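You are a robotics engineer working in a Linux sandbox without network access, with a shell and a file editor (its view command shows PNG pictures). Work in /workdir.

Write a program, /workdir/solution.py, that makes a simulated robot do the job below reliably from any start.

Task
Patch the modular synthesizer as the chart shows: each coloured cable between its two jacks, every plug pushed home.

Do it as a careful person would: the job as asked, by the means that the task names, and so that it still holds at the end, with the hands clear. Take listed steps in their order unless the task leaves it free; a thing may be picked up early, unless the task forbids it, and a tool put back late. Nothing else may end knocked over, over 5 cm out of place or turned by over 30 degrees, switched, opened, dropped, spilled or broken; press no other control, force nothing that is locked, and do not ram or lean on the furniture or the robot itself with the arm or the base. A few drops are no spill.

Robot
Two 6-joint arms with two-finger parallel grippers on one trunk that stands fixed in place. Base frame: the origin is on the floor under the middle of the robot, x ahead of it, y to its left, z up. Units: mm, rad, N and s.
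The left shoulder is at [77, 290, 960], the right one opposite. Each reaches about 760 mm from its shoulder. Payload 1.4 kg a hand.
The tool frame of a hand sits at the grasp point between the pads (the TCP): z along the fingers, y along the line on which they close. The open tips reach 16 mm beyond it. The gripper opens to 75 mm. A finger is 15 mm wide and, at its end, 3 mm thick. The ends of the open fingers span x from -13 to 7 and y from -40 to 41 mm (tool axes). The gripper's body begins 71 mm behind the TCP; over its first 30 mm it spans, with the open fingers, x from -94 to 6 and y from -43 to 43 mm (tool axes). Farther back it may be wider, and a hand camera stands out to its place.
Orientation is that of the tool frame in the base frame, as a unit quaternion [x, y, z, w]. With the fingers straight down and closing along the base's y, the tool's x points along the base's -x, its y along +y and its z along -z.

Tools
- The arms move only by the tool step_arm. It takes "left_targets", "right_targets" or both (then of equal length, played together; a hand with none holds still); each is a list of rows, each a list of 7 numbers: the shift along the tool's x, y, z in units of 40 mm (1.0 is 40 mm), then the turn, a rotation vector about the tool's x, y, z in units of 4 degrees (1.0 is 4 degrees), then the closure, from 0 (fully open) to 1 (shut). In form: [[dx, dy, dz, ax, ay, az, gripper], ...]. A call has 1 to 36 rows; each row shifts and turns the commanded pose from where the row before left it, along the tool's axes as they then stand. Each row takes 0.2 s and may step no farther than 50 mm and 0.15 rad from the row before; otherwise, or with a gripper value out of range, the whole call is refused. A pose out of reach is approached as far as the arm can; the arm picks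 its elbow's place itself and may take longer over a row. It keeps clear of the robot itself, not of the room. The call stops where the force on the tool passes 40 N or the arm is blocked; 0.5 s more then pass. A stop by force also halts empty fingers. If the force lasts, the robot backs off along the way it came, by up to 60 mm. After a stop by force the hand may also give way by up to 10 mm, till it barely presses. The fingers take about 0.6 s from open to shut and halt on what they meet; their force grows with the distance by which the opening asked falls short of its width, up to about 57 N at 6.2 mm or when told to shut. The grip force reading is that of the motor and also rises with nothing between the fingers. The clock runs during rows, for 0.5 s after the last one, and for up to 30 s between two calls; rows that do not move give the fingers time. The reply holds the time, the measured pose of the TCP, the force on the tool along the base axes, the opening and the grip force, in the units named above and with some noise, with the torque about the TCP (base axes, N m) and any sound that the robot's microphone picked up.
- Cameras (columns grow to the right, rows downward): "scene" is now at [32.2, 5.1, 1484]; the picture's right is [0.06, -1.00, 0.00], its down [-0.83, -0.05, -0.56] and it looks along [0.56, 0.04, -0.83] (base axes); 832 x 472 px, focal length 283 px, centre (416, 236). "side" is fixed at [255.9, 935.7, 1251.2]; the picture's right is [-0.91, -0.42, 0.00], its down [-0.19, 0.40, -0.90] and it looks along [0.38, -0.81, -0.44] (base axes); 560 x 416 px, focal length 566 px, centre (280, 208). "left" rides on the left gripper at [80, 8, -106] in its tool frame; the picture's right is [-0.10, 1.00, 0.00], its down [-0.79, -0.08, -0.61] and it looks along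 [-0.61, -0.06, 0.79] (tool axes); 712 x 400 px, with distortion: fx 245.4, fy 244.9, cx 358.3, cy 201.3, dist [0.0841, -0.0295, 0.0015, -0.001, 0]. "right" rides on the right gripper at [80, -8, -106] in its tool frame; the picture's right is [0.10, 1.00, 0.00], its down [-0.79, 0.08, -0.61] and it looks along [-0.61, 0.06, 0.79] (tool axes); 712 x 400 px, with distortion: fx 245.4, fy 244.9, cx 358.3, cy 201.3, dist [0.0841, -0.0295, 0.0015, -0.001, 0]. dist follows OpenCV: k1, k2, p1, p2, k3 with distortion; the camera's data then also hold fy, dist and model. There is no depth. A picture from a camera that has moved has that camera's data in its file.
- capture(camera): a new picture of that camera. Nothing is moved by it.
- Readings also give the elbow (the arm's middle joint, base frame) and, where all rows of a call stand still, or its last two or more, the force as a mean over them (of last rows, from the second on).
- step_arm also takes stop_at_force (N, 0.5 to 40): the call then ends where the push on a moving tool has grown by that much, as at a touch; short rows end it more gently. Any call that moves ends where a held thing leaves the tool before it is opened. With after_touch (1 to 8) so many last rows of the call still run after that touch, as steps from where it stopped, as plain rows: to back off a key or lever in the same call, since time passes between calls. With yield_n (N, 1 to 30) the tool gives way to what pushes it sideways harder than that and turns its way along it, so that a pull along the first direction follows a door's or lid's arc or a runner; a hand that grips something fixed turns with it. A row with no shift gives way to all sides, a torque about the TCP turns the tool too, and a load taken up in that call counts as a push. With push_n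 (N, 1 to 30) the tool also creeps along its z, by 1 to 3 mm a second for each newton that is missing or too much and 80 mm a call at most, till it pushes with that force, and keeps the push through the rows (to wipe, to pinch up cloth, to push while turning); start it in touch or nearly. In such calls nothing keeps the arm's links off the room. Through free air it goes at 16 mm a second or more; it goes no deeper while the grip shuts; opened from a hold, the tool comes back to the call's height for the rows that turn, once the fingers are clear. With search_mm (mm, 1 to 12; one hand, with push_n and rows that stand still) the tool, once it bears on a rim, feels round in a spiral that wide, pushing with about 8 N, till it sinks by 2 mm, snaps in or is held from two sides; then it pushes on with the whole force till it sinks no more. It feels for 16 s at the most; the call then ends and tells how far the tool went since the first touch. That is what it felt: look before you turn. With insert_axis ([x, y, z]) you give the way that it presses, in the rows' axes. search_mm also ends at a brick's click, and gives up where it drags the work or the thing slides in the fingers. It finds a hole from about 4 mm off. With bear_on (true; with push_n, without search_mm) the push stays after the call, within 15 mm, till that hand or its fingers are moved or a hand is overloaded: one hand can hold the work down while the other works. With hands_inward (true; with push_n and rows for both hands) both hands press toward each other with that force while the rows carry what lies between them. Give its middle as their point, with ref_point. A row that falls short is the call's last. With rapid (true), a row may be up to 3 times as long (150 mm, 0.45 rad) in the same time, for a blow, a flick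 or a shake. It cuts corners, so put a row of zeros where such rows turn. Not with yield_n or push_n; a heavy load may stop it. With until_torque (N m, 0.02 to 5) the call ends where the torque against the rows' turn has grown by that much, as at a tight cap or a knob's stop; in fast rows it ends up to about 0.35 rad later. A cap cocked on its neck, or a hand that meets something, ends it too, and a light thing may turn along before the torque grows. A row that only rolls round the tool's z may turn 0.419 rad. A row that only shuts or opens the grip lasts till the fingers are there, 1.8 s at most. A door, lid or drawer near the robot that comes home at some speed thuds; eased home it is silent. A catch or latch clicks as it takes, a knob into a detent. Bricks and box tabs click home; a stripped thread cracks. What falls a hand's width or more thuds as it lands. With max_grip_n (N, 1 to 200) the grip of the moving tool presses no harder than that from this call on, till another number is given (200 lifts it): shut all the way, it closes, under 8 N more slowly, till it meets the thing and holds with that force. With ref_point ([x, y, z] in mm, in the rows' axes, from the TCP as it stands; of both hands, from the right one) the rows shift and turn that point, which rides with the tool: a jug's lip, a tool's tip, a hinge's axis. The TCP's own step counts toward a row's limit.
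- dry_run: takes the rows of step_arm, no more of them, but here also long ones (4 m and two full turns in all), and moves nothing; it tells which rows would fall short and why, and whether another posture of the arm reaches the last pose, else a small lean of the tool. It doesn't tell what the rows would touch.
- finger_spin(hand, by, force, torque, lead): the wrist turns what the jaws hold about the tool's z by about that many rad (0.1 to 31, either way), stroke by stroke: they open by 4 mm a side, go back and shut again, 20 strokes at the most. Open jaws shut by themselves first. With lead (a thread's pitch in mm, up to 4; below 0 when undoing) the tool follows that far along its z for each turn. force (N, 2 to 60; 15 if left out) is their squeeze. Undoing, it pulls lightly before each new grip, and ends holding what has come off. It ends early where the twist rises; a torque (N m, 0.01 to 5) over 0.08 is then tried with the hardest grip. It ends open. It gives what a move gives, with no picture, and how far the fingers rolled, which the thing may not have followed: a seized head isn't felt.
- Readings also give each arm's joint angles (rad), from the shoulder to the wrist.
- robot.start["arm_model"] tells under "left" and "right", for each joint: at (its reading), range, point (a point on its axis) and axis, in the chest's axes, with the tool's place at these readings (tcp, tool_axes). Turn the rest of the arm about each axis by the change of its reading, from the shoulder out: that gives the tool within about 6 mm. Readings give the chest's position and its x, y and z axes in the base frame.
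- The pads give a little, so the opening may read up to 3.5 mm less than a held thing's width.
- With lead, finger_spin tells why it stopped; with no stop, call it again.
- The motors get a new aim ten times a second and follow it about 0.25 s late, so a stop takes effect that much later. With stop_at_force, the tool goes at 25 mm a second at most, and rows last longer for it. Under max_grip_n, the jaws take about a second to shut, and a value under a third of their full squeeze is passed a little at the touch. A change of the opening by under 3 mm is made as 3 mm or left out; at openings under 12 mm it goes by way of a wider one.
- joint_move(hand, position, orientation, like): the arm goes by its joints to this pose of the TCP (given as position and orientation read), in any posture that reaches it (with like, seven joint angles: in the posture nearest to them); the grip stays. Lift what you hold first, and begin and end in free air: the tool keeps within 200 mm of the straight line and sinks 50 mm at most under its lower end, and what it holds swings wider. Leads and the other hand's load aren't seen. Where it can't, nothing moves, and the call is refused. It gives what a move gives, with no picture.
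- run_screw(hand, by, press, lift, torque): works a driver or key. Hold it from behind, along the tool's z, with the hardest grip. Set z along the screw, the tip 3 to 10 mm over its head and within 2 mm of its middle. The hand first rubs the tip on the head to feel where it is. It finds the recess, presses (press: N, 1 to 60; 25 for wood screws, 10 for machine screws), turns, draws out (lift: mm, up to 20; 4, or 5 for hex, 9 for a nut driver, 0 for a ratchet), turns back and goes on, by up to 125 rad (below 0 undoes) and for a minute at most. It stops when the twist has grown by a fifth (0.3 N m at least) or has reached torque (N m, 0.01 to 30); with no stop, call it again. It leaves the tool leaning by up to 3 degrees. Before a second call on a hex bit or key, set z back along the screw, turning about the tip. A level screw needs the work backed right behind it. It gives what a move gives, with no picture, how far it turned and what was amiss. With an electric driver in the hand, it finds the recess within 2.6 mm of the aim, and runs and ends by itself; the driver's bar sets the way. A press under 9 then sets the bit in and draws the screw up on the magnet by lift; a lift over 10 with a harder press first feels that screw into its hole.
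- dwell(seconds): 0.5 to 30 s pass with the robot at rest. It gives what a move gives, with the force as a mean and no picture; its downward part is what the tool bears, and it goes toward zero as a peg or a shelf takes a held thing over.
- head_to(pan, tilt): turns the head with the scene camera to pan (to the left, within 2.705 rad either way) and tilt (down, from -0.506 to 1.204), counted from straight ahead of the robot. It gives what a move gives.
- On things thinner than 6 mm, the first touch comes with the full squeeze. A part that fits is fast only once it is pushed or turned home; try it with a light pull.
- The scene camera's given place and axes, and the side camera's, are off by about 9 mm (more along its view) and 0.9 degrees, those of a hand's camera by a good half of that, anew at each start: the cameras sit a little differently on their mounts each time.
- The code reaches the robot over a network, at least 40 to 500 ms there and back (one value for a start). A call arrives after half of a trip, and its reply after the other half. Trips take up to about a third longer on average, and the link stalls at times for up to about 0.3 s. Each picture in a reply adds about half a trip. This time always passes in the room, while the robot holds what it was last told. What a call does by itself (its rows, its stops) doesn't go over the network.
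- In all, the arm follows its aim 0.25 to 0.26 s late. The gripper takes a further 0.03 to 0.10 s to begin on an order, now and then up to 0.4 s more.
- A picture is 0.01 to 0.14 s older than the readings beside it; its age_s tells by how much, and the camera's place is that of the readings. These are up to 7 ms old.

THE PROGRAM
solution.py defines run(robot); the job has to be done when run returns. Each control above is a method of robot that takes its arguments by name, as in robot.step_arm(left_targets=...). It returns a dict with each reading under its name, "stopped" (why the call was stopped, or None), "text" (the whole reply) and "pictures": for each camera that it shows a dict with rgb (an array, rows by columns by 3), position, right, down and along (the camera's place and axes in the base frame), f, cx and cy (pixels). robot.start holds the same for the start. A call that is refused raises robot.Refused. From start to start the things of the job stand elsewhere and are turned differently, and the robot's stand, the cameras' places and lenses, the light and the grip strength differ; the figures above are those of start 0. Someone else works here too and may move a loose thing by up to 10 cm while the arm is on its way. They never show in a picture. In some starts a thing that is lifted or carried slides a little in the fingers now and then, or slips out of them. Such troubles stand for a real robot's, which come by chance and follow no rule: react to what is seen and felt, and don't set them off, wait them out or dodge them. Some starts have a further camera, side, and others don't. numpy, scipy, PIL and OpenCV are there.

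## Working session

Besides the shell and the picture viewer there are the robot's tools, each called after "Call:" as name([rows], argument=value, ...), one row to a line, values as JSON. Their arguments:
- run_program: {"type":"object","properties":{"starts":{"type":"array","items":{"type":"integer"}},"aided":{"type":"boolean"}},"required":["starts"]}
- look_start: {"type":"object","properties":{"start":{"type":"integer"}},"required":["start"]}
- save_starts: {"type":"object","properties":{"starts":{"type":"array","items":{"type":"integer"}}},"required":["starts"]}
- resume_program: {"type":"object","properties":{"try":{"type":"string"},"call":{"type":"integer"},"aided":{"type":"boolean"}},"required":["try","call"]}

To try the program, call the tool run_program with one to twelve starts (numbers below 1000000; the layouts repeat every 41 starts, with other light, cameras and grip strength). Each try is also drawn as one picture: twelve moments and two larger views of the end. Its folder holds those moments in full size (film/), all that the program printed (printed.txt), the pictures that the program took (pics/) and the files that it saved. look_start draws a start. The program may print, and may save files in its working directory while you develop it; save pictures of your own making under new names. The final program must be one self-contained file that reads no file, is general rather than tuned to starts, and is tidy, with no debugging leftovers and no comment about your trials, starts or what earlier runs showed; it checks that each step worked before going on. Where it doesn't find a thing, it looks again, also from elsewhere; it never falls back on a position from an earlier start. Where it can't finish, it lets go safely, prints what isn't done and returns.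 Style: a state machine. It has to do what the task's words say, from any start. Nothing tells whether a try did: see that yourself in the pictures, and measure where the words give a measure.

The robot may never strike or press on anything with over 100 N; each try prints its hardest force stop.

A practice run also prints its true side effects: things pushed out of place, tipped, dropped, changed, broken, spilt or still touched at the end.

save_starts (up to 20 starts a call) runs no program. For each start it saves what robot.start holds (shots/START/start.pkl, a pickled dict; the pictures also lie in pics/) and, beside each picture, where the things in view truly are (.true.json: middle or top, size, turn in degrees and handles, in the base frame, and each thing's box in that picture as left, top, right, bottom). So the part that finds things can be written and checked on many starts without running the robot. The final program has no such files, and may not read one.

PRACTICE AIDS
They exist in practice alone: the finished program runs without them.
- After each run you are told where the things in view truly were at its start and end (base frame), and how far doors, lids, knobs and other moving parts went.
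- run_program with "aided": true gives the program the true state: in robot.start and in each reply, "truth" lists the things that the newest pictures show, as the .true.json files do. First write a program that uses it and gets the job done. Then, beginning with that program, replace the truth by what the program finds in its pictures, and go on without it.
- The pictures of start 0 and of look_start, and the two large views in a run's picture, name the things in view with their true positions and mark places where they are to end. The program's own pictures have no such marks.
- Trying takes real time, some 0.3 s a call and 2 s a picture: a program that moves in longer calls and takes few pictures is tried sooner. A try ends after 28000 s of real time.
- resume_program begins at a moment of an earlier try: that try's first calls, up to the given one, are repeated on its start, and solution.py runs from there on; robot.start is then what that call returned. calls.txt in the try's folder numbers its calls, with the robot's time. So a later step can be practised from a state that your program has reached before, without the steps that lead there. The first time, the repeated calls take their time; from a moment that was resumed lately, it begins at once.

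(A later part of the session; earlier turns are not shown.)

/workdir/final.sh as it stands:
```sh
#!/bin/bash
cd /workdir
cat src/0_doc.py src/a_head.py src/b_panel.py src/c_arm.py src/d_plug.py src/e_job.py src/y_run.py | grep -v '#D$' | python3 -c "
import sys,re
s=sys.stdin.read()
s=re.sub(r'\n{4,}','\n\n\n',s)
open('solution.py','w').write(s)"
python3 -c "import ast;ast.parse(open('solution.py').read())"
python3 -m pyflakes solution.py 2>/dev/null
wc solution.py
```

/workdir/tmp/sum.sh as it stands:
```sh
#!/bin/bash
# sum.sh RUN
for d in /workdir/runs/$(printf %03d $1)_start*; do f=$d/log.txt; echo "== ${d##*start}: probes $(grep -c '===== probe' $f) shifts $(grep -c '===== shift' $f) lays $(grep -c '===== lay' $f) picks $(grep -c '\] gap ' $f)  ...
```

Call:
run_program(starts=[417827,45374,501637,573820,239363,212142,370817,103900,462234,421260])

```text
start 417827: the program ran to its end; ended at 925 s after 499 calls; force stops 0; side effects: none; picture: runs/040_start417827/film.png
truly, at the start (base frame, mm): yellow synth cable middle [502.0, 79.0, 751.0]; yellow mini plug middle [389.0, 86.0, 754.0], turned -84.0 degrees; yellow mini plug middle [393.0, 51.0, 754.0], turned -84.0 degrees; red synth cable middle [508.0, 10.0, 751.0]; red mini plug middle [396.0, 17.0, 754.0], turned -84.0 degrees; red mini plug middle [400.0, -19.0, 754.0], turned -84.0 degrees; blue synth cable middle [522.0, -130.0, 751.0]; blue mini plug middle [410.0, -123.0, 754.0], turned -84.0 degrees; blue mini plug middle [414.0, -158.0, 754.0], turned -84.0 degrees; green synth cable middle [495.0, 149.0, 751.0]; green mini plug middle [382.0, 156.0, 754.0], turned -84.0 degrees; green mini plug middle [386.0, 120.0, 754.0], turned -84.0 degrees; purple synth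 cable middle [515.0, -60.0, 751.0]; purple mini plug middle [403.0, -53.0, 754.0], turned -84.0 degrees; purple mini plug middle [407.0, -89.0, 754.0], turned -84.0 degrees; cable board middle [482.0, 7.0, 744.0], turned -84.0 degrees
truly, at the end (base frame, mm): yellow synth cable middle [614.0, 515.0, 825.0]; yellow mini plug middle [539.0, 494.0, 799.0], turned -17.0 degrees; yellow mini plug middle [556.0, 558.0, 799.0], turned 43.0 degrees; red synth cable middle [593.0, 445.0, 824.0]; red mini plug middle [521.0, 430.0, 799.0], turned -13.0 degrees; red mini plug middle [530.0, 462.0, 799.0], turned 50.0 degrees; blue synth cable middle [557.0, 348.0, 829.0]; blue mini plug middle [486.0, 303.0, 799.0], turned -16.0 degrees; blue mini plug middle [512.0, 399.0, 799.0], turned 49.0 degrees; green synth cable middle [586.0, 443.0, 816.0]; green mini plug middle [503.0, 367.0, 799.0], turned -18.0 degrees; green mini plug middle [592.0, 530.0, 799.0], turned 41.0 degrees; purple synth cable middle [572.0, 324.0, 821.0]; purple mini plug middle [522.0, 276.0, 799.0], turned -10.0 degrees; purple mini plug middle [495.0, 335.0, 799.0], turned 47.0 degrees; modular synthesizer middle [565.0, 401.0, 765.0], turned -106.0 degrees
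truly, parts that move: modular gain knob turns from 0 (shut) to 270 (open) degrees: 218 at the start, 218 to 218 on the way, 218 at the end; modular cutoff knob turns from 0 (shut) to 270 (open) degrees: 144 at the start, 144 to 144 on the way, 144 at the end; modular decay knob turns from 0 (shut) to 270 (open) degrees: 181 at the start, 181 to 181 on the way, 181 at the end; modular tune knob turns from 0 (shut) to 270 (open) degrees: 107 at the start, 107 to 107 on the way, 107 at the end; modular tempo knob turns from 0 (shut) to 270 (open) degrees: 70 at the start, 70 to 70 on the way, 70 at the end
The patch is complete.

start 45374: the program ran to its end; ended at 782 s after 525 calls; force stops 0; side effects: none; picture: runs/040_start45374/film.png
truly, at the start (base frame, mm): yellow synth cable middle [496.0, -60.0, 751.0]; yellow mini plug middle [384.0, -51.0, 754.0], turned -85.0 degrees; yellow mini plug middle [387.0, -87.0, 754.0], turned -85.0 degrees; red synth cable middle [502.0, -129.0, 751.0]; red mini plug middle [390.0, -121.0, 754.0], turned -85.0 degrees; red mini plug middle [393.0, -156.0, 754.0], turned -85.0 degrees; blue synth cable middle [514.0, -269.0, 751.0]; blue mini plug middle [401.0, -260.0, 754.0], turned -85.0 degrees; blue mini plug middle [404.0, -296.0, 754.0], turned -85.0 degrees; green synth cable middle [490.0, 10.0, 751.0]; green mini plug middle [378.0, 19.0, 754.0], turned -85.0 degrees; green mini plug middle [381.0, -17.0, 754.0], turned -85.0 degrees; purple synth cable middle [508.0, -199.0, 751.0]; purple mini plug middle [396.0, -190.0, 754.0], turned -85.0 degrees; purple mini plug middle [399.0, -226.0, 754.0], turned -85.0 degrees; cable board middle [475.0, -132.0, 744.0], turned -85.0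 degrees
truly, at the end (base frame, mm): yellow synth cable middle [518.0, 383.0, 831.0]; yellow mini plug middle [463.0, 328.0, 799.0], turned 17.0 degrees; yellow mini plug middle [449.0, 393.0, 799.0], turned 80.0 degrees; red synth cable middle [533.0, 314.0, 826.0]; red mini plug middle [477.0, 264.0, 799.0], turned 17.0 degrees; red mini plug middle [470.0, 296.0, 799.0], turned 83.0 degrees; blue synth cable middle [550.0, 207.0, 828.0]; blue mini plug middle [505.0, 135.0, 799.0], turned 14.0 degrees; blue mini plug middle [484.0, 231.0, 799.0], turned 77.0 degrees; green synth cable middle [531.0, 302.0, 814.0]; green mini plug middle [491.0, 199.0, 799.0], turned 15.0 degrees; green mini plug middle [494.0, 386.0, 799.0], turned 74.0 degrees; purple synth cable middle [573.0, 191.0, 820.0]; purple mini plug middle [550.0, 128.0, 799.0], turned 21.0 degrees; purple mini plug middle [498.0, 167.0, 799.0], turned 82.0 degrees; modular tempo knob middle [537.0, 395.0, 796.0], turned to 70.0 degrees (shut 0.0, open 270.0)
truly, parts that move: modular tempo knob turns from 0 (shut) to 270 (open) degrees: 70 at the start, 70 to 70 on the way, 70 at the end; modular gain knob turns from 0 (shut) to 270 (open) degrees: 218 at the start, 218 to 218 on the way, 218 at the end; modular tune knob turns from 0 (shut) to 270 (open) degrees: 107 at the start, 107 to 107 on the way, 107 at the end; modular decay knob turns from 0 (shut) to 270 (open) degrees: 181 at the start, 181 to 181 on the way, 181 at the end; modular cutoff knob turns from 0 (shut) to 270 (open) degrees: 144 at the start, 144 to 144 on the way, 144 at the end
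The patch is complete.

start 501637: the program ran to its end; ended at 1049 s after 663 calls; force stops 0; side effects: none; picture: runs/040_start501637/film.png
truly, at the start (base frame, mm): yellow synth cable middle [510.0, 16.0, 751.0]; yellow mini plug middle [399.0, 34.0, 754.0], turned -90.0 degrees; yellow mini plug middle [399.0, -2.0, 754.0], turned -90.0 degrees; red synth cable middle [509.0, -54.0, 751.0]; red mini plug middle [399.0, -36.0, 754.0], turned -90.0 degrees; red mini plug middle [398.0, -72.0, 754.0], turned -90.0 degrees; blue synth cable middle [509.0, -194.0, 751.0]; blue mini plug middle [398.0, -176.0, 754.0], turned -90.0 degrees; blue mini plug middle [398.0, -212.0, 754.0], turned -90.0 degrees; green synth cable middle [510.0, 86.0, 751.0]; green mini plug middle [399.0, 104.0, 754.0], turned -90.0 degrees; green mini plug middle [399.0, 68.0, 754.0], turned -90.0 degrees; purple synth cable middle [509.0, -124.0, 751.0]; purple mini plug middle [398.0, -106.0, 754.0], turned -90.0 degrees; purple mini plug middle [398.0, -142.0, 754.0], turned -90.0 degrees; modular gain knob middle [510.0, 242.0, 796.0], turned to 218.0 degrees (shut 0.0, open 270.0)
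truly, at the end (base frame, mm): yellow synth cable middle [478.0, 499.0, 825.0]; yellow mini plug middle [416.0, 453.0, 799.0], turned 2.0 degrees; yellow mini plug middle [413.0, 519.0, 799.0], turned 62.0 degrees; red synth cable middle [482.0, 423.0, 825.0]; red mini plug middle [418.0, 387.0, 799.0], turned -1.0 degrees; red mini plug middle [417.0, 420.0, 799.0], turned 55.0 degrees; blue synth cable middle [479.0, 319.0, 827.0]; blue mini plug middle [424.0, 255.0, 799.0], turned 0.0 degrees; blue mini plug middle [420.0, 354.0, 799.0], turned 65.0 degrees; green synth cable middle [470.0, 432.0, 814.0]; green mini plug middle [421.0, 321.0, 799.0], turned 0.0 degrees; green mini plug middle [455.0, 504.0, 799.0], turned 154.0 degrees; purple synth cable middle [501.0, 300.0, 819.0]; purple mini plug middle [466.0, 241.0, 799.0], turned 4.0 degrees; purple mini plug middle [422.0, 288.0, 799.0], turned 66.0 degrees; modular tune knob middle [502.0, 440.0, 796.0], turned to 107.1 degrees (shut 0.0, open 270.0)
truly, parts that move: modular gain knob turns from 0 (shut) to 270 (open) degrees: 218 at the start, 218 to 218 on the way, 218 at the end; modular tune knob turns from 0 (shut) to 270 (open) degrees: 107 at the start, 107 to 107.1 on the way, 107.1 at the end; modular decay knob turns from 0 (shut) to 270 (open) degrees: 181 at the start, 181 to 181 on the way, 181 at the end; modular cutoff knob turns from 0 (shut) to 270 (open) degrees: 144 at the start, 144 to 144 on the way, 144 at the end; modular tempo knob turns from 0 (shut) to 270 (open) degrees: 70 at the start, 70 to 70 on the way, 70 at the end
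green, take: the plug slipped out of the right hand
green, probe: the plug slipped out of the left hand
The patch is complete.

start 573820: the program ran to its end; ended at 1133 s after 650 calls; force stops 0; side effects: none; picture: runs/040_start573820/film.png
truly, at the start (base frame, mm): yellow synth cable middle [511.0, -56.0, 751.0]; yellow mini plug middle [399.0, -53.0, 754.0], turned -83.0 degrees; yellow mini plug middle [403.0, -88.0, 754.0], turned -83.0 degrees; red synth cable middle [520.0, -125.0, 751.0]; red mini plug middle [408.0, -122.0, 754.0], turned -83.0 degrees; red mini plug middle [412.0, -158.0, 754.0], turned -83.0 degrees; blue synth cable middle [538.0, -264.0, 751.0]; blue mini plug middle [426.0, -261.0, 754.0], turned -83.0 degrees; blue mini plug middle [431.0, -296.0, 754.0], turned -83.0 degrees; green synth cable middle [502.0, 13.0, 751.0]; green mini plug middle [389.0, 17.0, 754.0], turned -83.0 degrees; green mini plug middle [394.0, -19.0, 754.0], turned -83.0 degrees; purple synth cable middle [529.0, -195.0, 751.0]; purple mini plug middle [417.0, -191.0, 754.0], turned -83.0 degrees; purple mini plug middle [422.0, -227.0, 754.0], turned -83.0 degrees; modular gain knob middle [484.0, 147.0, 796.0], turned to 218.0 degrees (shut 0.0, open 270.0)
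truly, at the end (base frame, mm): yellow synth cable middle [513.0, 406.0, 822.0]; yellow mini plug middle [440.0, 374.0, 799.0], turned -12.0 degrees; yellow mini plug middle [453.0, 439.0, 799.0], turned 56.0 degrees; red synth cable middle [498.0, 337.0, 825.0]; red mini plug middle [428.0, 309.0, 799.0], turned -6.0 degrees; red mini plug middle [434.0, 342.0, 799.0], turned 55.0 degrees; blue synth cable middle [471.0, 229.0, 827.0]; blue mini plug middle [403.0, 180.0, 799.0], turned -7.0 degrees; blue mini plug middle [422.0, 277.0, 799.0], turned 58.0 degrees; green synth cable middle [487.0, 331.0, 810.0]; green mini plug middle [491.0, 415.0, 799.0], turned -161.0 degrees; green mini plug middle [415.0, 244.0, 799.0], turned 23.0 degrees; purple synth cable middle [488.0, 207.0, 820.0]; purple mini plug middle [441.0, 155.0, 799.0], turned -4.0 degrees; purple mini plug middle [409.0, 212.0, 799.0], turned 60.0 degrees; modular tempo knob middle [534.0, 406.0, 796.0], turned to 70.0 degrees (shut 0.0, open 270.0)
truly, parts that move: modular gain knob turns from 0 (shut) to 270 (open) degrees: 218 at the start, 218 to 218 on the way, 218 at the end; modular tempo knob turns from 0 (shut) to 270 (open) degrees: 70 at the start, 70 to 70 on the way, 70 at the end; modular cutoff knob turns from 0 (shut) to 270 (open) degrees: 144 at the start, 144 to 144 on the way, 144 at the end; modular decay knob turns from 0 (shut) to 270 (open) degrees: 181 at the start, 181 to 181 on the way, 181 at the end; modular tune knob turns from 0 (shut) to 270 (open) degrees: 107 at the start, 107 to 107 on the way, 107 at the end
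green, carry: the plug slipped out of the left hand
green, touch: the plug slipped out of the left hand
green, catch: the free plug does not hang where it can be taken
The patch is complete.

start 239363: the program ran to its end; ended at 860 s after 581 calls; force stops 0; side effects: none; picture: runs/040_start239363/film.png
truly, at the start (base frame, mm): yellow synth cable middle [593.0, -23.0, 751.0]; yellow mini plug middle [481.0, -8.0, 754.0], turned -89.0 degrees; yellow mini plug middle [482.0, -44.0, 754.0], turned -89.0 degrees; red synth cable middle [594.0, -93.0, 751.0]; red mini plug middle [483.0, -78.0, 754.0], turned -89.0 degrees; red mini plug middle [484.0, -114.0, 754.0], turned -89.0 degrees; blue synth cable middle [597.0, -233.0, 751.0]; blue mini plug middle [486.0, -218.0, 754.0], turned -89.0 degrees; blue mini plug middle [487.0, -254.0, 754.0], turned -89.0 degrees; green synth cable middle [591.0, 47.0, 751.0]; green mini plug middle [480.0, 62.0, 754.0], turned -89.0 degrees; green mini plug middle [481.0, 26.0, 754.0], turned -89.0 degrees; purple synth cable middle [596.0, -163.0, 751.0]; purple mini plug middle [484.0, -148.0, 754.0], turned -89.0 degrees; purple mini plug middle [485.0, -184.0, 754.0], turned -89.0 degrees; modular gain knob middle [502.0, 158.0, 796.0], turned to 218.0 degrees (shut 0.0, open 270.0)
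truly, at the end (base frame, mm): yellow synth cable middle [572.0, 407.0, 823.0]; yellow mini plug middle [497.0, 389.0, 799.0], turned -18.0 degrees; yellow mini plug middle [520.0, 451.0, 799.0], turned 43.0 degrees; red synth cable middle [547.0, 339.0, 825.0]; red mini plug middle [474.0, 327.0, 799.0], turned -13.0 degrees; red mini plug middle [485.0, 358.0, 799.0], turned 43.0 degrees; blue synth cable middle [505.0, 244.0, 833.0]; blue mini plug middle [427.0, 204.0, 799.0], turned -20.0 degrees; blue mini plug middle [462.0, 296.0, 799.0], turned 43.0 degrees; green synth cable middle [529.0, 341.0, 813.0]; green mini plug middle [554.0, 421.0, 799.0], turned -10.0 degrees; green mini plug middle [450.0, 265.0, 799.0], turned 27.0 degrees; purple synth cable middle [515.0, 217.0, 818.0]; purple mini plug middle [439.0, 234.0, 799.0], turned -82.0 degrees; purple mini plug middle [461.0, 173.0, 799.0], turned -25.0 degrees; modular synthesizer middle [515.0, 294.0, 765.0], turned -111.0 degrees
truly, parts that move: modular gain knob turns from 0 (shut) to 270 (open) degrees: 218 at the start, 218 to 218 on the way, 218 at the end; modular decay knob turns from 0 (shut) to 270 (open) degrees: 181 at the start, 181 to 181 on the way, 181 at the end; modular tempo knob turns from 0 (shut) to 270 (open) degrees: 70 at the start, 70 to 70 on the way, 70 at the end; modular cutoff knob turns from 0 (shut) to 270 (open) degrees: 144 at the start, 144 to 144 on the way, 144 at the end; modular tune knob turns from 0 (shut) to 270 (open) degrees: 107 at the start, 107 to 107 on the way, 107 at the end
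green, take: the plug slipped out of the right hand
purple, present: the plug slipped out of the right hand
The patch is complete.

start 212142: the program ran to its end; ended at 1229 s after 810 calls; force stops 0; side effects: none; picture: runs/040_start212142/film.png
truly, at the start (base frame, mm): yellow synth cable middle [522.0, 27.0, 751.0]; yellow mini plug middle [411.0, 41.0, 754.0], turned -88.0 degrees; yellow mini plug middle [412.0, 6.0, 754.0], turned -88.0 degrees; red synth cable middle [524.0, -43.0, 751.0]; red mini plug middle [413.0, -28.0, 754.0], turned -88.0 degrees; red mini plug middle [414.0, -64.0, 754.0], turned -88.0 degrees; blue synth cable middle [529.0, -183.0, 751.0]; blue mini plug middle [417.0, -168.0, 754.0], turned -88.0 degrees; blue mini plug middle [418.0, -204.0, 754.0], turned -88.0 degrees; green synth cable middle [520.0, 97.0, 751.0]; green mini plug middle [409.0, 111.0, 754.0], turned -88.0 degrees; green mini plug middle [410.0, 76.0, 754.0], turned -88.0 degrees; purple synth cable middle [526.0, -113.0, 751.0]; purple mini plug middle [415.0, -98.0, 754.0], turned -88.0 degrees; purple mini plug middle [416.0, -134.0, 754.0], turned -88.0 degrees; cable board middle [497.0, -44.0, 744.0], turned -88.0 degrees
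truly, at the end (base frame, mm): yellow synth cable middle [497.0, 475.0, 820.0]; yellow mini plug middle [429.0, 496.0, 799.0], turned -63.0 degrees; yellow mini plug middle [437.0, 431.0, 799.0], turned 2.0 degrees; red synth cable middle [476.0, 397.0, 822.0]; red mini plug middle [441.0, 398.0, 799.0], turned -5.0 degrees; red mini plug middle [446.0, 366.0, 799.0], turned 65.0 degrees; blue synth cable middle [518.0, 299.0, 830.0]; blue mini plug middle [463.0, 235.0, 799.0], turned 0.0 degrees; blue mini plug middle [450.0, 333.0, 799.0], turned 67.0 degrees; green synth cable middle [485.0, 337.0, 795.0]; green mini plug middle [551.0, 203.0, 796.0], turned 38.0 degrees; green mini plug middle [475.0, 389.0, 796.0], turned -60.0 degrees; purple synth cable middle [528.0, 293.0, 824.0]; purple mini plug middle [506.0, 224.0, 799.0], turned 7.0 degrees; purple mini plug middle [458.0, 267.0, 799.0], turned 69.0 degrees; modular tempo knob middle [516.0, 491.0, 796.0], turned to 70.0 degrees (shut 0.0, open 270.0)
truly, parts that move: modular tempo knob turns from 0 (shut) to 270 (open) degrees: 70 at the start, 70 to 70 on the way, 70 at the end; modular gain knob turns from 0 (shut) to 270 (open) degrees: 218 at the start, 218 to 218 on the way, 218 at the end; modular decay knob turns from 0 (shut) to 270 (open) degrees: 181 at the start, 180.9 to 181 on the way, 181 at the end; modular cutoff knob turns from 0 (shut) to 270 (open) degrees: 144 at the start, 144 to 144 on the way, 144 at the end; modular tune knob turns from 0 (shut) to 270 (open) degrees: 107 at the start, 107 to 107 on the way, 107 at the end
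green, present: the plug slipped out of the right hand
green, pick: the fingers did not get the pin
green, catch: the plug slipped out of the left hand
green, recover: the plug slipped out of the right hand
green, find: no plug is in sight and in reach
green, find: no plug is in sight and in reach
green, find: no plug is in sight and in reach
green, find: no plug is in sight and in reach
red, touch: the pin did not come down on the panel
red, touch: the pin did not come down on the panel
red, touch: the pin did not come down on the panel
red, touch: the pin did not come down on the panel
Not done: green in ENVELOPE GATE, green in STEPS CLOCK

start 370817: the program ran to its end; ended at 997 s after 498 calls; force stops 0; side effects: none; picture: runs/040_start370817/film.png
truly, at the start (base frame, mm): yellow synth cable middle [559.0, -73.0, 751.0]; yellow mini plug middle [447.0, -68.0, 754.0], turned -83.0 degrees; yellow mini plug middle [451.0, -103.0, 754.0], turned -83.0 degrees; red synth cable middle [567.0, -142.0, 751.0]; red mini plug middle [455.0, -137.0, 754.0], turned -83.0 degrees; red mini plug middle [459.0, -173.0, 754.0], turned -83.0 degrees; blue synth cable middle [583.0, -281.0, 751.0]; blue mini plug middle [471.0, -276.0, 754.0], turned -83.0 degrees; blue mini plug middle [475.0, -312.0, 754.0], turned -83.0 degrees; green synth cable middle [551.0, -3.0, 751.0]; green mini plug middle [439.0, 2.0, 754.0], turned -83.0 degrees; green mini plug middle [443.0, -34.0, 754.0], turned -83.0 degrees; purple synth cable middle [575.0, -212.0, 751.0]; purple mini plug middle [463.0, -207.0, 754.0], turned -83.0 degrees; purple mini plug middle [467.0, -242.0, 754.0], turned -83.0 degrees; cable board middle [540.0, -145.0, 744.0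], turned -83.0 degrees
truly, at the end (base frame, mm): yellow synth cable middle [567.0, 393.0, 831.0]; yellow mini plug middle [507.0, 344.0, 799.0], turned 5.0 degrees; yellow mini plug middle [499.0, 409.0, 799.0], turned 67.0 degrees; red synth cable middle [572.0, 325.0, 826.0]; red mini plug middle [515.0, 278.0, 799.0], turned 7.0 degrees; red mini plug middle [511.0, 311.0, 799.0], turned 66.0 degrees; blue synth cable middle [584.0, 213.0, 822.0]; blue mini plug middle [531.0, 147.0, 799.0], turned 3.0 degrees; blue mini plug middle [519.0, 245.0, 799.0], turned 67.0 degrees; green synth cable middle [573.0, 312.0, 815.0]; green mini plug middle [523.0, 213.0, 799.0], turned 3.0 degrees; green mini plug middle [543.0, 398.0, 799.0], turned 69.0 degrees; purple synth cable middle [546.0, 167.0, 809.0]; purple mini plug middle [575.0, 136.0, 799.0], turned 15.0 degrees; purple mini plug middle [527.0, 180.0, 799.0], turned 174.0 degrees; modular tempo knob middle [586.0, 403.0, 796.0], turned to 70.0 degrees (shut 0.0, open 270.0)
truly, parts that move: modular tempo knob turns from 0 (shut) to 270 (open) degrees: 70 at the start, 70 to 70 on the way, 70 at the end; modular gain knob turns from 0 (shut) to 270 (open) degrees: 218 at the start, 218 to 218 on the way, 218 at the end; modular tune knob turns from 0 (shut) to 270 (open) degrees: 107 at the start, 107 to 107 on the way, 107 at the end; modular decay knob turns from 0 (shut) to 270 (open) degrees: 181 at the start, 181 to 181 on the way, 181 at the end; modular cutoff knob turns from 0 (shut) to 270 (open) degrees: 144 at the start, 144 to 144 on the way, 144 at the end
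purple, carry: the plug slipped out of the right hand
The patch is complete.

start 103900: the program ran to its end; ended at 1210 s after 732 calls; force stops 0; side effects: none; picture: runs/040_start103900/film.png
truly, at the start (base frame, mm): yellow synth cable middle [567.0, 20.0, 751.0]; yellow mini plug middle [459.0, 53.0, 754.0], turned -98.0 degrees; yellow mini plug middle [454.0, 18.0, 754.0], turned -98.0 degrees; red synth cable middle [557.0, -49.0, 751.0]; red mini plug middle [450.0, -16.0, 754.0], turned -98.0 degrees; red mini plug middle [445.0, -52.0, 754.0], turned -98.0 degrees; blue synth cable middle [538.0, -188.0, 751.0]; blue mini plug middle [430.0, -155.0, 754.0], turned -98.0 degrees; blue mini plug middle [426.0, -190.0, 754.0], turned -98.0 degrees; green synth cable middle [576.0, 90.0, 751.0]; green mini plug middle [469.0, 123.0, 754.0], turned -98.0 degrees; green mini plug middle [464.0, 87.0, 754.0], turned -98.0 degrees; purple synth cable middle [547.0, -118.0, 751.0]; purple mini plug middle [440.0, -85.0, 754.0], turned -98.0 degrees; purple mini plug middle [435.0, -121.0, 754.0], turned -98.0 degrees; modular gain knob middle [598.0, 216.0, 796.0], turned to 218.0 degrees (shut 0.0, open 270.0)
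truly, at the end (base frame, mm): yellow synth cable middle [608.0, 474.0, 823.0]; yellow mini plug middle [541.0, 440.0, 799.0], turned -1.0 degrees; yellow mini plug middle [550.0, 506.0, 799.0], turned 60.0 degrees; red synth cable middle [602.0, 399.0, 825.0]; red mini plug middle [532.0, 375.0, 799.0], turned -15.0 degrees; red mini plug middle [537.0, 408.0, 799.0], turned 50.0 degrees; blue synth cable middle [580.0, 298.0, 828.0]; blue mini plug middle [515.0, 244.0, 799.0], turned -9.0 degrees; blue mini plug middle [528.0, 342.0, 799.0], turned 57.0 degrees; green synth cable middle [543.0, 108.0, 761.0]; green mini plug middle [444.0, 94.0, 754.0], turned 135.0 degrees; green mini plug middle [446.0, 69.0, 754.0], turned 77.0 degrees; purple synth cable middle [597.0, 277.0, 821.0]; purple mini plug middle [554.0, 222.0, 799.0], turned -6.0 degrees; purple mini plug middle [519.0, 277.0, 799.0], turned 48.0 degrees; modular synthesizer middle [580.0, 352.0, 765.0], turned -98.0 degrees
truly, parts that move: modular gain knob turns from 0 (shut) to 270 (open) degrees: 218 at the start, 218 to 218 on the way, 218 at the end; modular decay knob turns from 0 (shut) to 270 (open) degrees: 181 at the start, 181 to 181 on the way, 181 at the end; modular cutoff knob turns from 0 (shut) to 270 (open) degrees: 144 at the start, 144 to 144 on the way, 144 at the end; modular tempo knob turns from 0 (shut) to 270 (open) degrees: 70 at the start, 70 to 70 on the way, 70 at the end; modular tune knob turns from 0 (shut) to 270 (open) degrees: 107 at the start, 107 to 107 on the way, 107 at the end
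green, take: fake
green, pick: the fingers did not get the pin
green, take: the plug slipped out of the right hand
green, pick: the fingers did not get the pin
green, pick: the fingers did not get the pin
green, shift: the fingers did not get the plug's body
green, pick: the fingers did not get the pin
green, catch: the free plug does not hang where it can be taken
green, catch: the free plug does not hang where it can be taken
green, catch: the free plug does not hang where it can be taken
green, catch: the free plug does not hang where it can be taken
green, find: no plug is in sight and in reach
green, find: no plug is in sight and in reach
Not done: green in ENVELOPE GATE, green in STEPS CLOCK

start 462234: the program ran to its end; ended at 920 s after 580 calls; force stops 0; side effects: none; picture: runs/040_start462234/film.png
truly, at the start (base frame, mm): yellow synth cable middle [593.0, 29.0, 751.0]; yellow mini plug middle [482.0, 47.0, 754.0], turned -90.0 degrees; yellow mini plug middle [482.0, 11.0, 754.0], turned -90.0 degrees; red synth cable middle [593.0, -40.0, 751.0]; red mini plug middle [482.0, -23.0, 754.0], turned -90.0 degrees; red mini plug middle [482.0, -59.0, 754.0], turned -90.0 degrees; blue synth cable middle [593.0, -181.0, 751.0]; blue mini plug middle [482.0, -163.0, 754.0], turned -90.0 degrees; blue mini plug middle [482.0, -199.0, 754.0], turned -90.0 degrees; green synth cable middle [593.0, 99.0, 751.0]; green mini plug middle [482.0, 117.0, 754.0], turned -90.0 degrees; green mini plug middle [482.0, 81.0, 754.0], turned -90.0 degrees; purple synth cable middle [593.0, -111.0, 751.0]; purple mini plug middle [482.0, -93.0, 754.0], turned -90.0 degrees; purple mini plug middle [482.0, -129.0, 754.0], turned -90.0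 degrees; modular gain knob middle [604.0, 214.0, 796.0], turned to 218.0 degrees (shut 0.0, open 270.0)
truly, at the end (base frame, mm): yellow synth cable middle [527.0, 439.0, 825.0]; yellow mini plug middle [482.0, 481.0, 799.0], turned 109.0 degrees; yellow mini plug middle [491.0, 416.0, 799.0], turned -8.0 degrees; red synth cable middle [564.0, 383.0, 817.0]; red mini plug middle [495.0, 383.0, 799.0], turned -60.0 degrees; red mini plug middle [500.0, 350.0, 799.0], turned 7.0 degrees; blue synth cable middle [567.0, 287.0, 827.0]; blue mini plug middle [517.0, 219.0, 799.0], turned 10.0 degrees; blue mini plug middle [504.0, 317.0, 799.0], turned 89.0 degrees; green synth cable middle [543.0, 391.0, 821.0]; green mini plug middle [526.0, 470.0, 799.0], turned 156.0 degrees; green mini plug middle [508.0, 284.0, 799.0], turned 9.0 degrees; purple synth cable middle [589.0, 270.0, 821.0]; purple mini plug middle [561.0, 208.0, 799.0], turned 7.0 degrees; purple mini plug middle [513.0, 252.0, 799.0], turned 68.0 degrees; modular tempo knob middle [570.0, 476.0, 796.0], turned to 70.0 degrees (shut 0.0, open 270.0)
truly, parts that move: modular gain knob turns from 0 (shut) to 270 (open) degrees: 218 at the start, 218 to 218 on the way, 218 at the end; modular tempo knob turns from 0 (shut) to 270 (open) degrees: 70 at the start, 70 to 70 on the way, 70 at the end; modular decay knob turns from 0 (shut) to 270 (open) degrees: 181 at the start, 181 to 181 on the way, 181 at the end; modular tune knob turns from 0 (shut) to 270 (open) degrees: 107 at the start, 107 to 107 on the way, 107 at the end; modular cutoff knob turns from 0 (shut) to 270 (open) degrees: 144 at the start, 144 to 144 on the way, 144 at the end
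green, pick: the plug slipped out of the right hand
green, pick: the fingers did not get the pin
yellow, take: the plug slipped out of the right hand
yellow, pick: the fingers did not get the pin
yellow, catch: the fingers did not get the hanging plug's pin
The patch is complete.

start 421260: the program ran to its end; ended at 849 s after 550 calls; force stops 0; side effects: none; picture: runs/040_start421260/film.png
truly, at the start (base frame, mm): yellow synth cable middle [494.0, -80.0, 751.0]; yellow mini plug middle [383.0, -66.0, 754.0], turned -88.0 degrees; yellow mini plug middle [384.0, -102.0, 754.0], turned -88.0 degrees; red synth cable middle [497.0, -149.0, 751.0]; red mini plug middle [385.0, -136.0, 754.0], turned -88.0 degrees; red mini plug middle [386.0, -172.0, 754.0], turned -88.0 degrees; blue synth cable middle [502.0, -289.0, 751.0]; blue mini plug middle [390.0, -276.0, 754.0], turned -88.0 degrees; blue mini plug middle [392.0, -311.0, 754.0], turned -88.0 degrees; green synth cable middle [492.0, -10.0, 751.0]; green mini plug middle [380.0, 4.0, 754.0], turned -88.0 degrees; green mini plug middle [381.0, -32.0, 754.0], turned -88.0 degrees; purple synth cable middle [499.0, -220.0, 751.0]; purple mini plug middle [388.0, -206.0, 754.0], turned -88.0 degrees; purple mini plug middle [389.0, -242.0, 754.0], turned -88.0 degrees; cable board middle [470.0, -151.0, 744.0], turned -88.0 degrees
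truly, at the end (base frame, mm): yellow synth cable middle [509.0, 404.0, 834.0]; yellow mini plug middle [443.0, 361.0, 799.0], turned -4.0 degrees; yellow mini plug middle [443.0, 427.0, 799.0], turned 58.0 degrees; red synth cable middle [507.0, 333.0, 826.0]; red mini plug middle [443.0, 295.0, 799.0], turned -2.0 degrees; red mini plug middle [443.0, 328.0, 799.0], turned 64.0 degrees; blue synth cable middle [501.0, 225.0, 828.0]; blue mini plug middle [444.0, 163.0, 799.0], turned 9.0 degrees; blue mini plug middle [443.0, 262.0, 799.0], turned 70.0 degrees; green synth cable middle [484.0, 344.0, 818.0]; green mini plug middle [485.0, 411.0, 799.0], turned 107.0 degrees; green mini plug middle [443.0, 229.0, 799.0], turned -10.0 degrees; purple synth cable middle [522.0, 205.0, 820.0]; purple mini plug middle [486.0, 147.0, 799.0], turned 4.0 degrees; purple mini plug middle [444.0, 196.0, 799.0], turned 68.0 degrees; modular tempo knob middle [529.0, 411.0, 796.0], turned to 70.0 degrees (shut 0.0, open 270.0)
truly, parts that move: modular tempo knob turns from 0 (shut) to 270 (open) degrees: 70 at the start, 70 to 70 on the way, 70 at the end; modular decay knob turns from 0 (shut) to 270 (open) degrees: 181 at the start, 181 to 181 on the way, 181 at the end; modular cutoff knob turns from 0 (shut) to 270 (open) degrees: 144 at the start, 144 to 144 on the way, 144 at the end; modular tune knob turns from 0 (shut) to 270 (open) degrees: 107 at the start, 107 to 107 on the way, 107 at the end; modular gain knob turns from 0 (shut) to 270 (open) degrees: 218 at the start, 218 to 218 on the way, 218 at the end
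green, take: the plug slipped out of the right hand
green, verify: the plug slipped out of the right hand
The patch is complete.
```

```bash
cd /workdir && rm -f tmp/extra.py; ./final.sh; bash tmp/sum.sh 40 | cut -c1-130 | grep -vE "heard|unplug" | sed -E 's/ w[0-9]+\]/]/' | awk '/^==/{print $1,$2,$3,$4,$5,$6,$9,$10; next} {print}'; grep -HE "\] gap " runs/040_start*/log.txt | sed -E 's/runs.040_start//; s/.log.txt//; s/ w[0-9]+\]/]/; s/[][]/ /g' | awk '{n++; z+=$8} $8<-4 || $5>4 || $5<1.75{print} END{print n, z/n}'
```

```text
 1591  9405 79618 solution.py
== 103900: probes 18 shifts 2 picks 19
[51 t104] FAULT bad R hold
[51 t104] SETBACK take fake
[55 t110] ===== set_down green
[84 t158] SETBACK pick the fingers did not get the pin
[101 t187] FAULT drop right take 3 4 [491.65 183.76 850.88]
[104 t192] SETBACK take the plug slipped out of the right hand
[125 t227] SETBACK pick the fingers did not get the pin
[141 t255] SETBACK pick the fingers did not get the pin
[147 t267] ===== shift green
[155 t280] SETBACK shift the fingers did not get the plug's body
[173 t308] SETBACK pick the fingers did not get the pin
[211 t376] SETBACK catch the free plug does not hang where it can be taken
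[226 t405] SETBACK catch the free plug does not hang where it can be taken
[241 t435] SETBACK catch the free plug does not hang where it can be taken
[256 t465] SETBACK catch the free plug does not hang where it can be taken
[260 t471] ===== set_down green
[281 t512] SETBACK find no plug is in sight and in reach
[299 t542] SETBACK find no plug is in sight and in reach
[307 t555] ===== shift yellow
== 212142: probes 22 shifts 1 picks 14
[51 t104] FAULT drop right present 13 16 [452.77 148.99 843.22]
[54 t108] SETBACK present the plug slipped out of the right hand
[87 t158] FAULT drop left pick 2 4 [457.51 260.95 857.18]
[111 t190] SETBACK pick the fingers did not get the pin
[134 t236] SETBACK catch the plug slipped out of the left hand
[139 t242] SETBACK recover the plug slipped out of the right hand
[157 t270] SETBACK find no plug is in sight and in reach
[175 t298] SETBACK find no plug is in sight and in reach
[193 t326] SETBACK find no plug is in sight and in reach
[211 t354] SETBACK find no plug is in sight and in reach
[219 t367] ===== shift yellow
[405 t647] SETBACK touch the pin did not come down on the panel
[418 t663] SETBACK touch the pin did not come down on the panel
[431 t680] SETBACK touch the pin did not come down on the panel
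[444 t695] SETBACK touch the pin did not come down on the panel
[447 t699] ===== set_down red
== 239363: probes 20 shifts 0 picks 12
[50 t93] FAULT drop right take 3 5 [536.18 106.   847.  ]
[53 t98] SETBACK take the plug slipped out of the right hand
[390 t580] FAULT drop right present 7 15 [ 504.94 -129.34  841.8 ]
[393 t584] SETBACK present the plug slipped out of the right hand
== 370817: probes 12 shifts 0 picks 10
[321 t642] FAULT drop right carry 2 5 [ 485.37 -234.13  872.3 ]
[324 t648] SETBACK carry the plug slipped out of the right hand
== 417827: probes 12 shifts 0 picks 10
== 421260: probes 14 shifts 0 picks 11
[51 t97] FAULT drop right take 5 5 [434.62  48.3  847.28]
[54 t101] SETBACK take the plug slipped out of the right hand
[107 t182] FAULT drop right verify 4 4 [424.22  37.41 914.07]
[110 t186] SETBACK verify the plug slipped out of the right hand
== 45374: probes 19 shifts 0 picks 10
== 462234: probes 11 shifts 0 picks 13
[49 t98] FAULT drop right pick 4 4 [466.18 120.48 829.67]
[52 t103] SETBACK pick the plug slipped out of the right hand
[88 t157] SETBACK pick the fingers did not get the pin
[180 t302] FAULT drop right take 1 4 [542.81  87.48 845.  ]
[183 t306] SETBACK take the plug slipped out of the right hand
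[211 t352] SETBACK pick the fingers did not get the pin
[230 t390] SETBACK catch the fingers did not get the hanging plug's pin
== 501637: probes 19 shifts 0 picks 10
[102 t176] FAULT drop right take 1 2 [401.63 126.54 914.91]
[107 t184] SETBACK take the plug slipped out of the right hand
[197 t320] FAULT drop left probe 1 2 [454.12 500.47 825.77]
[202 t329] SETBACK probe the plug slipped out of the left hand
== 573820: probes 22 shifts 0 picks 10
[100 t191] FAULT drop left carry 7 11 [467.01 320.95 951.59]
[103 t196] SETBACK carry the plug slipped out of the left hand
[141 t270] FAULT drop left aim 2 2 [411.78 251.4  842.69]
[144 t279] SETBACK touch the plug slipped out of the left hand
[168 t326] SETBACK catch the free plug does not hang where it can be taken
103900: 73 t144  gap 8.6  -4.93  0.23 -2.12 
103900: 83 t157  gap 0.0  -2.67  0.72 -2.77 
103900: 117 t216  gap 8.3  -5.8   0.26 -3.49 
103900: 124 t226  gap 0.0  -1.45 -1.12 -4.98 
103900: 140 t254  gap 0.0  -6.57 -0.46 -3.96 
103900: 154 t279  gap 0.0  -4.95  0.26 -2.22 
103900: 172 t307  gap 0.0  -10.6   -0.32 -11.81 
103900: 188 t334  gap 1.8  -2.81 -0.58 -4.11 
103900: 316 t570  gap 8.6  -0.97 -0.13 -6.13 
212142: 90 t164  gap 8.7  -2.69 -0.   -1.33 
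212142: 100 t177  gap 8.4  -4.27 -0.65 -2.4  
212142: 110 t189  gap 0.0  -3.02 -0.37 -3.41 
212142: 226 t379  gap 8.7  -0.77  1.11 -1.31 
239363: 64 t117  gap 8.5  -0.59  1.11 -1.47 
462234: 87 t155  gap 0.0  -3.44  1.48 -0.93 
462234: 210 t350  gap 0.0  -1.45 -0.9  -0.73 
462234: 337 t562  gap 8.7  -2.84 -0.57  0.51 
119 -1.51378
```

```bash
cd /workdir && W=150 bash tmp/L 40 212142 84 140 | grep -v lying; for a in "462234 60 87" "462234 186 210" "103900 60 83" "103900 105 172"; do set -- $a; ls runs/040_start$1 | grep -E "^v_.*lying" | awk -F_ -v a=$2 -v b=$3 '$2+0>=a && $2+0<=b {printf "%s ", $2}'; echo; done
```

```text
[87 t158] FAULT drop left pick 2 4 [457.51 260.95 857.18]
[90 t164] gap 8.7 [-2.69 -0. -1.33]
[100 t177] gap 8.4 [-4.27 -0.65 -2.4 ]
[110 t189] gap 0.0 [-3.02 -0.37 -3.41]
[111 t190] SETBACK pick the fingers did not get the pin
[113 t190] ===== recover green
[115 t198] ===== decide green
[115 t198] ===== hang green
[120 t209] ===== catch green
[126 t220] hanging [(array([544.09, -16.14, 989.06]), array([-0.16, 0.13, -0.98]), 0.98), (array([543.96, -16.14, 989. ]), array([-0.12, 0.15, -0.98])
[129 t227] close 0.54 [ 0.4 -0.47 2. ] [-0.97 -0. -0.26] [ 0.96 -0.27 0.07]
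[132 t232] caught 1.9
[134 t236] SETBACK catch the plug slipped out of the left hand
[136 t236] ===== recover green
[138 t241] # step_arm {} ['heard: thud', 'stopped in row 10 (right hand): the held thing left the tool; the commanded pose is now the measured one']
[139 t242] SETBACK recover the plug slipped out of the right hand
080 
189 206 
064 066 
110 131 147 161 163 
```

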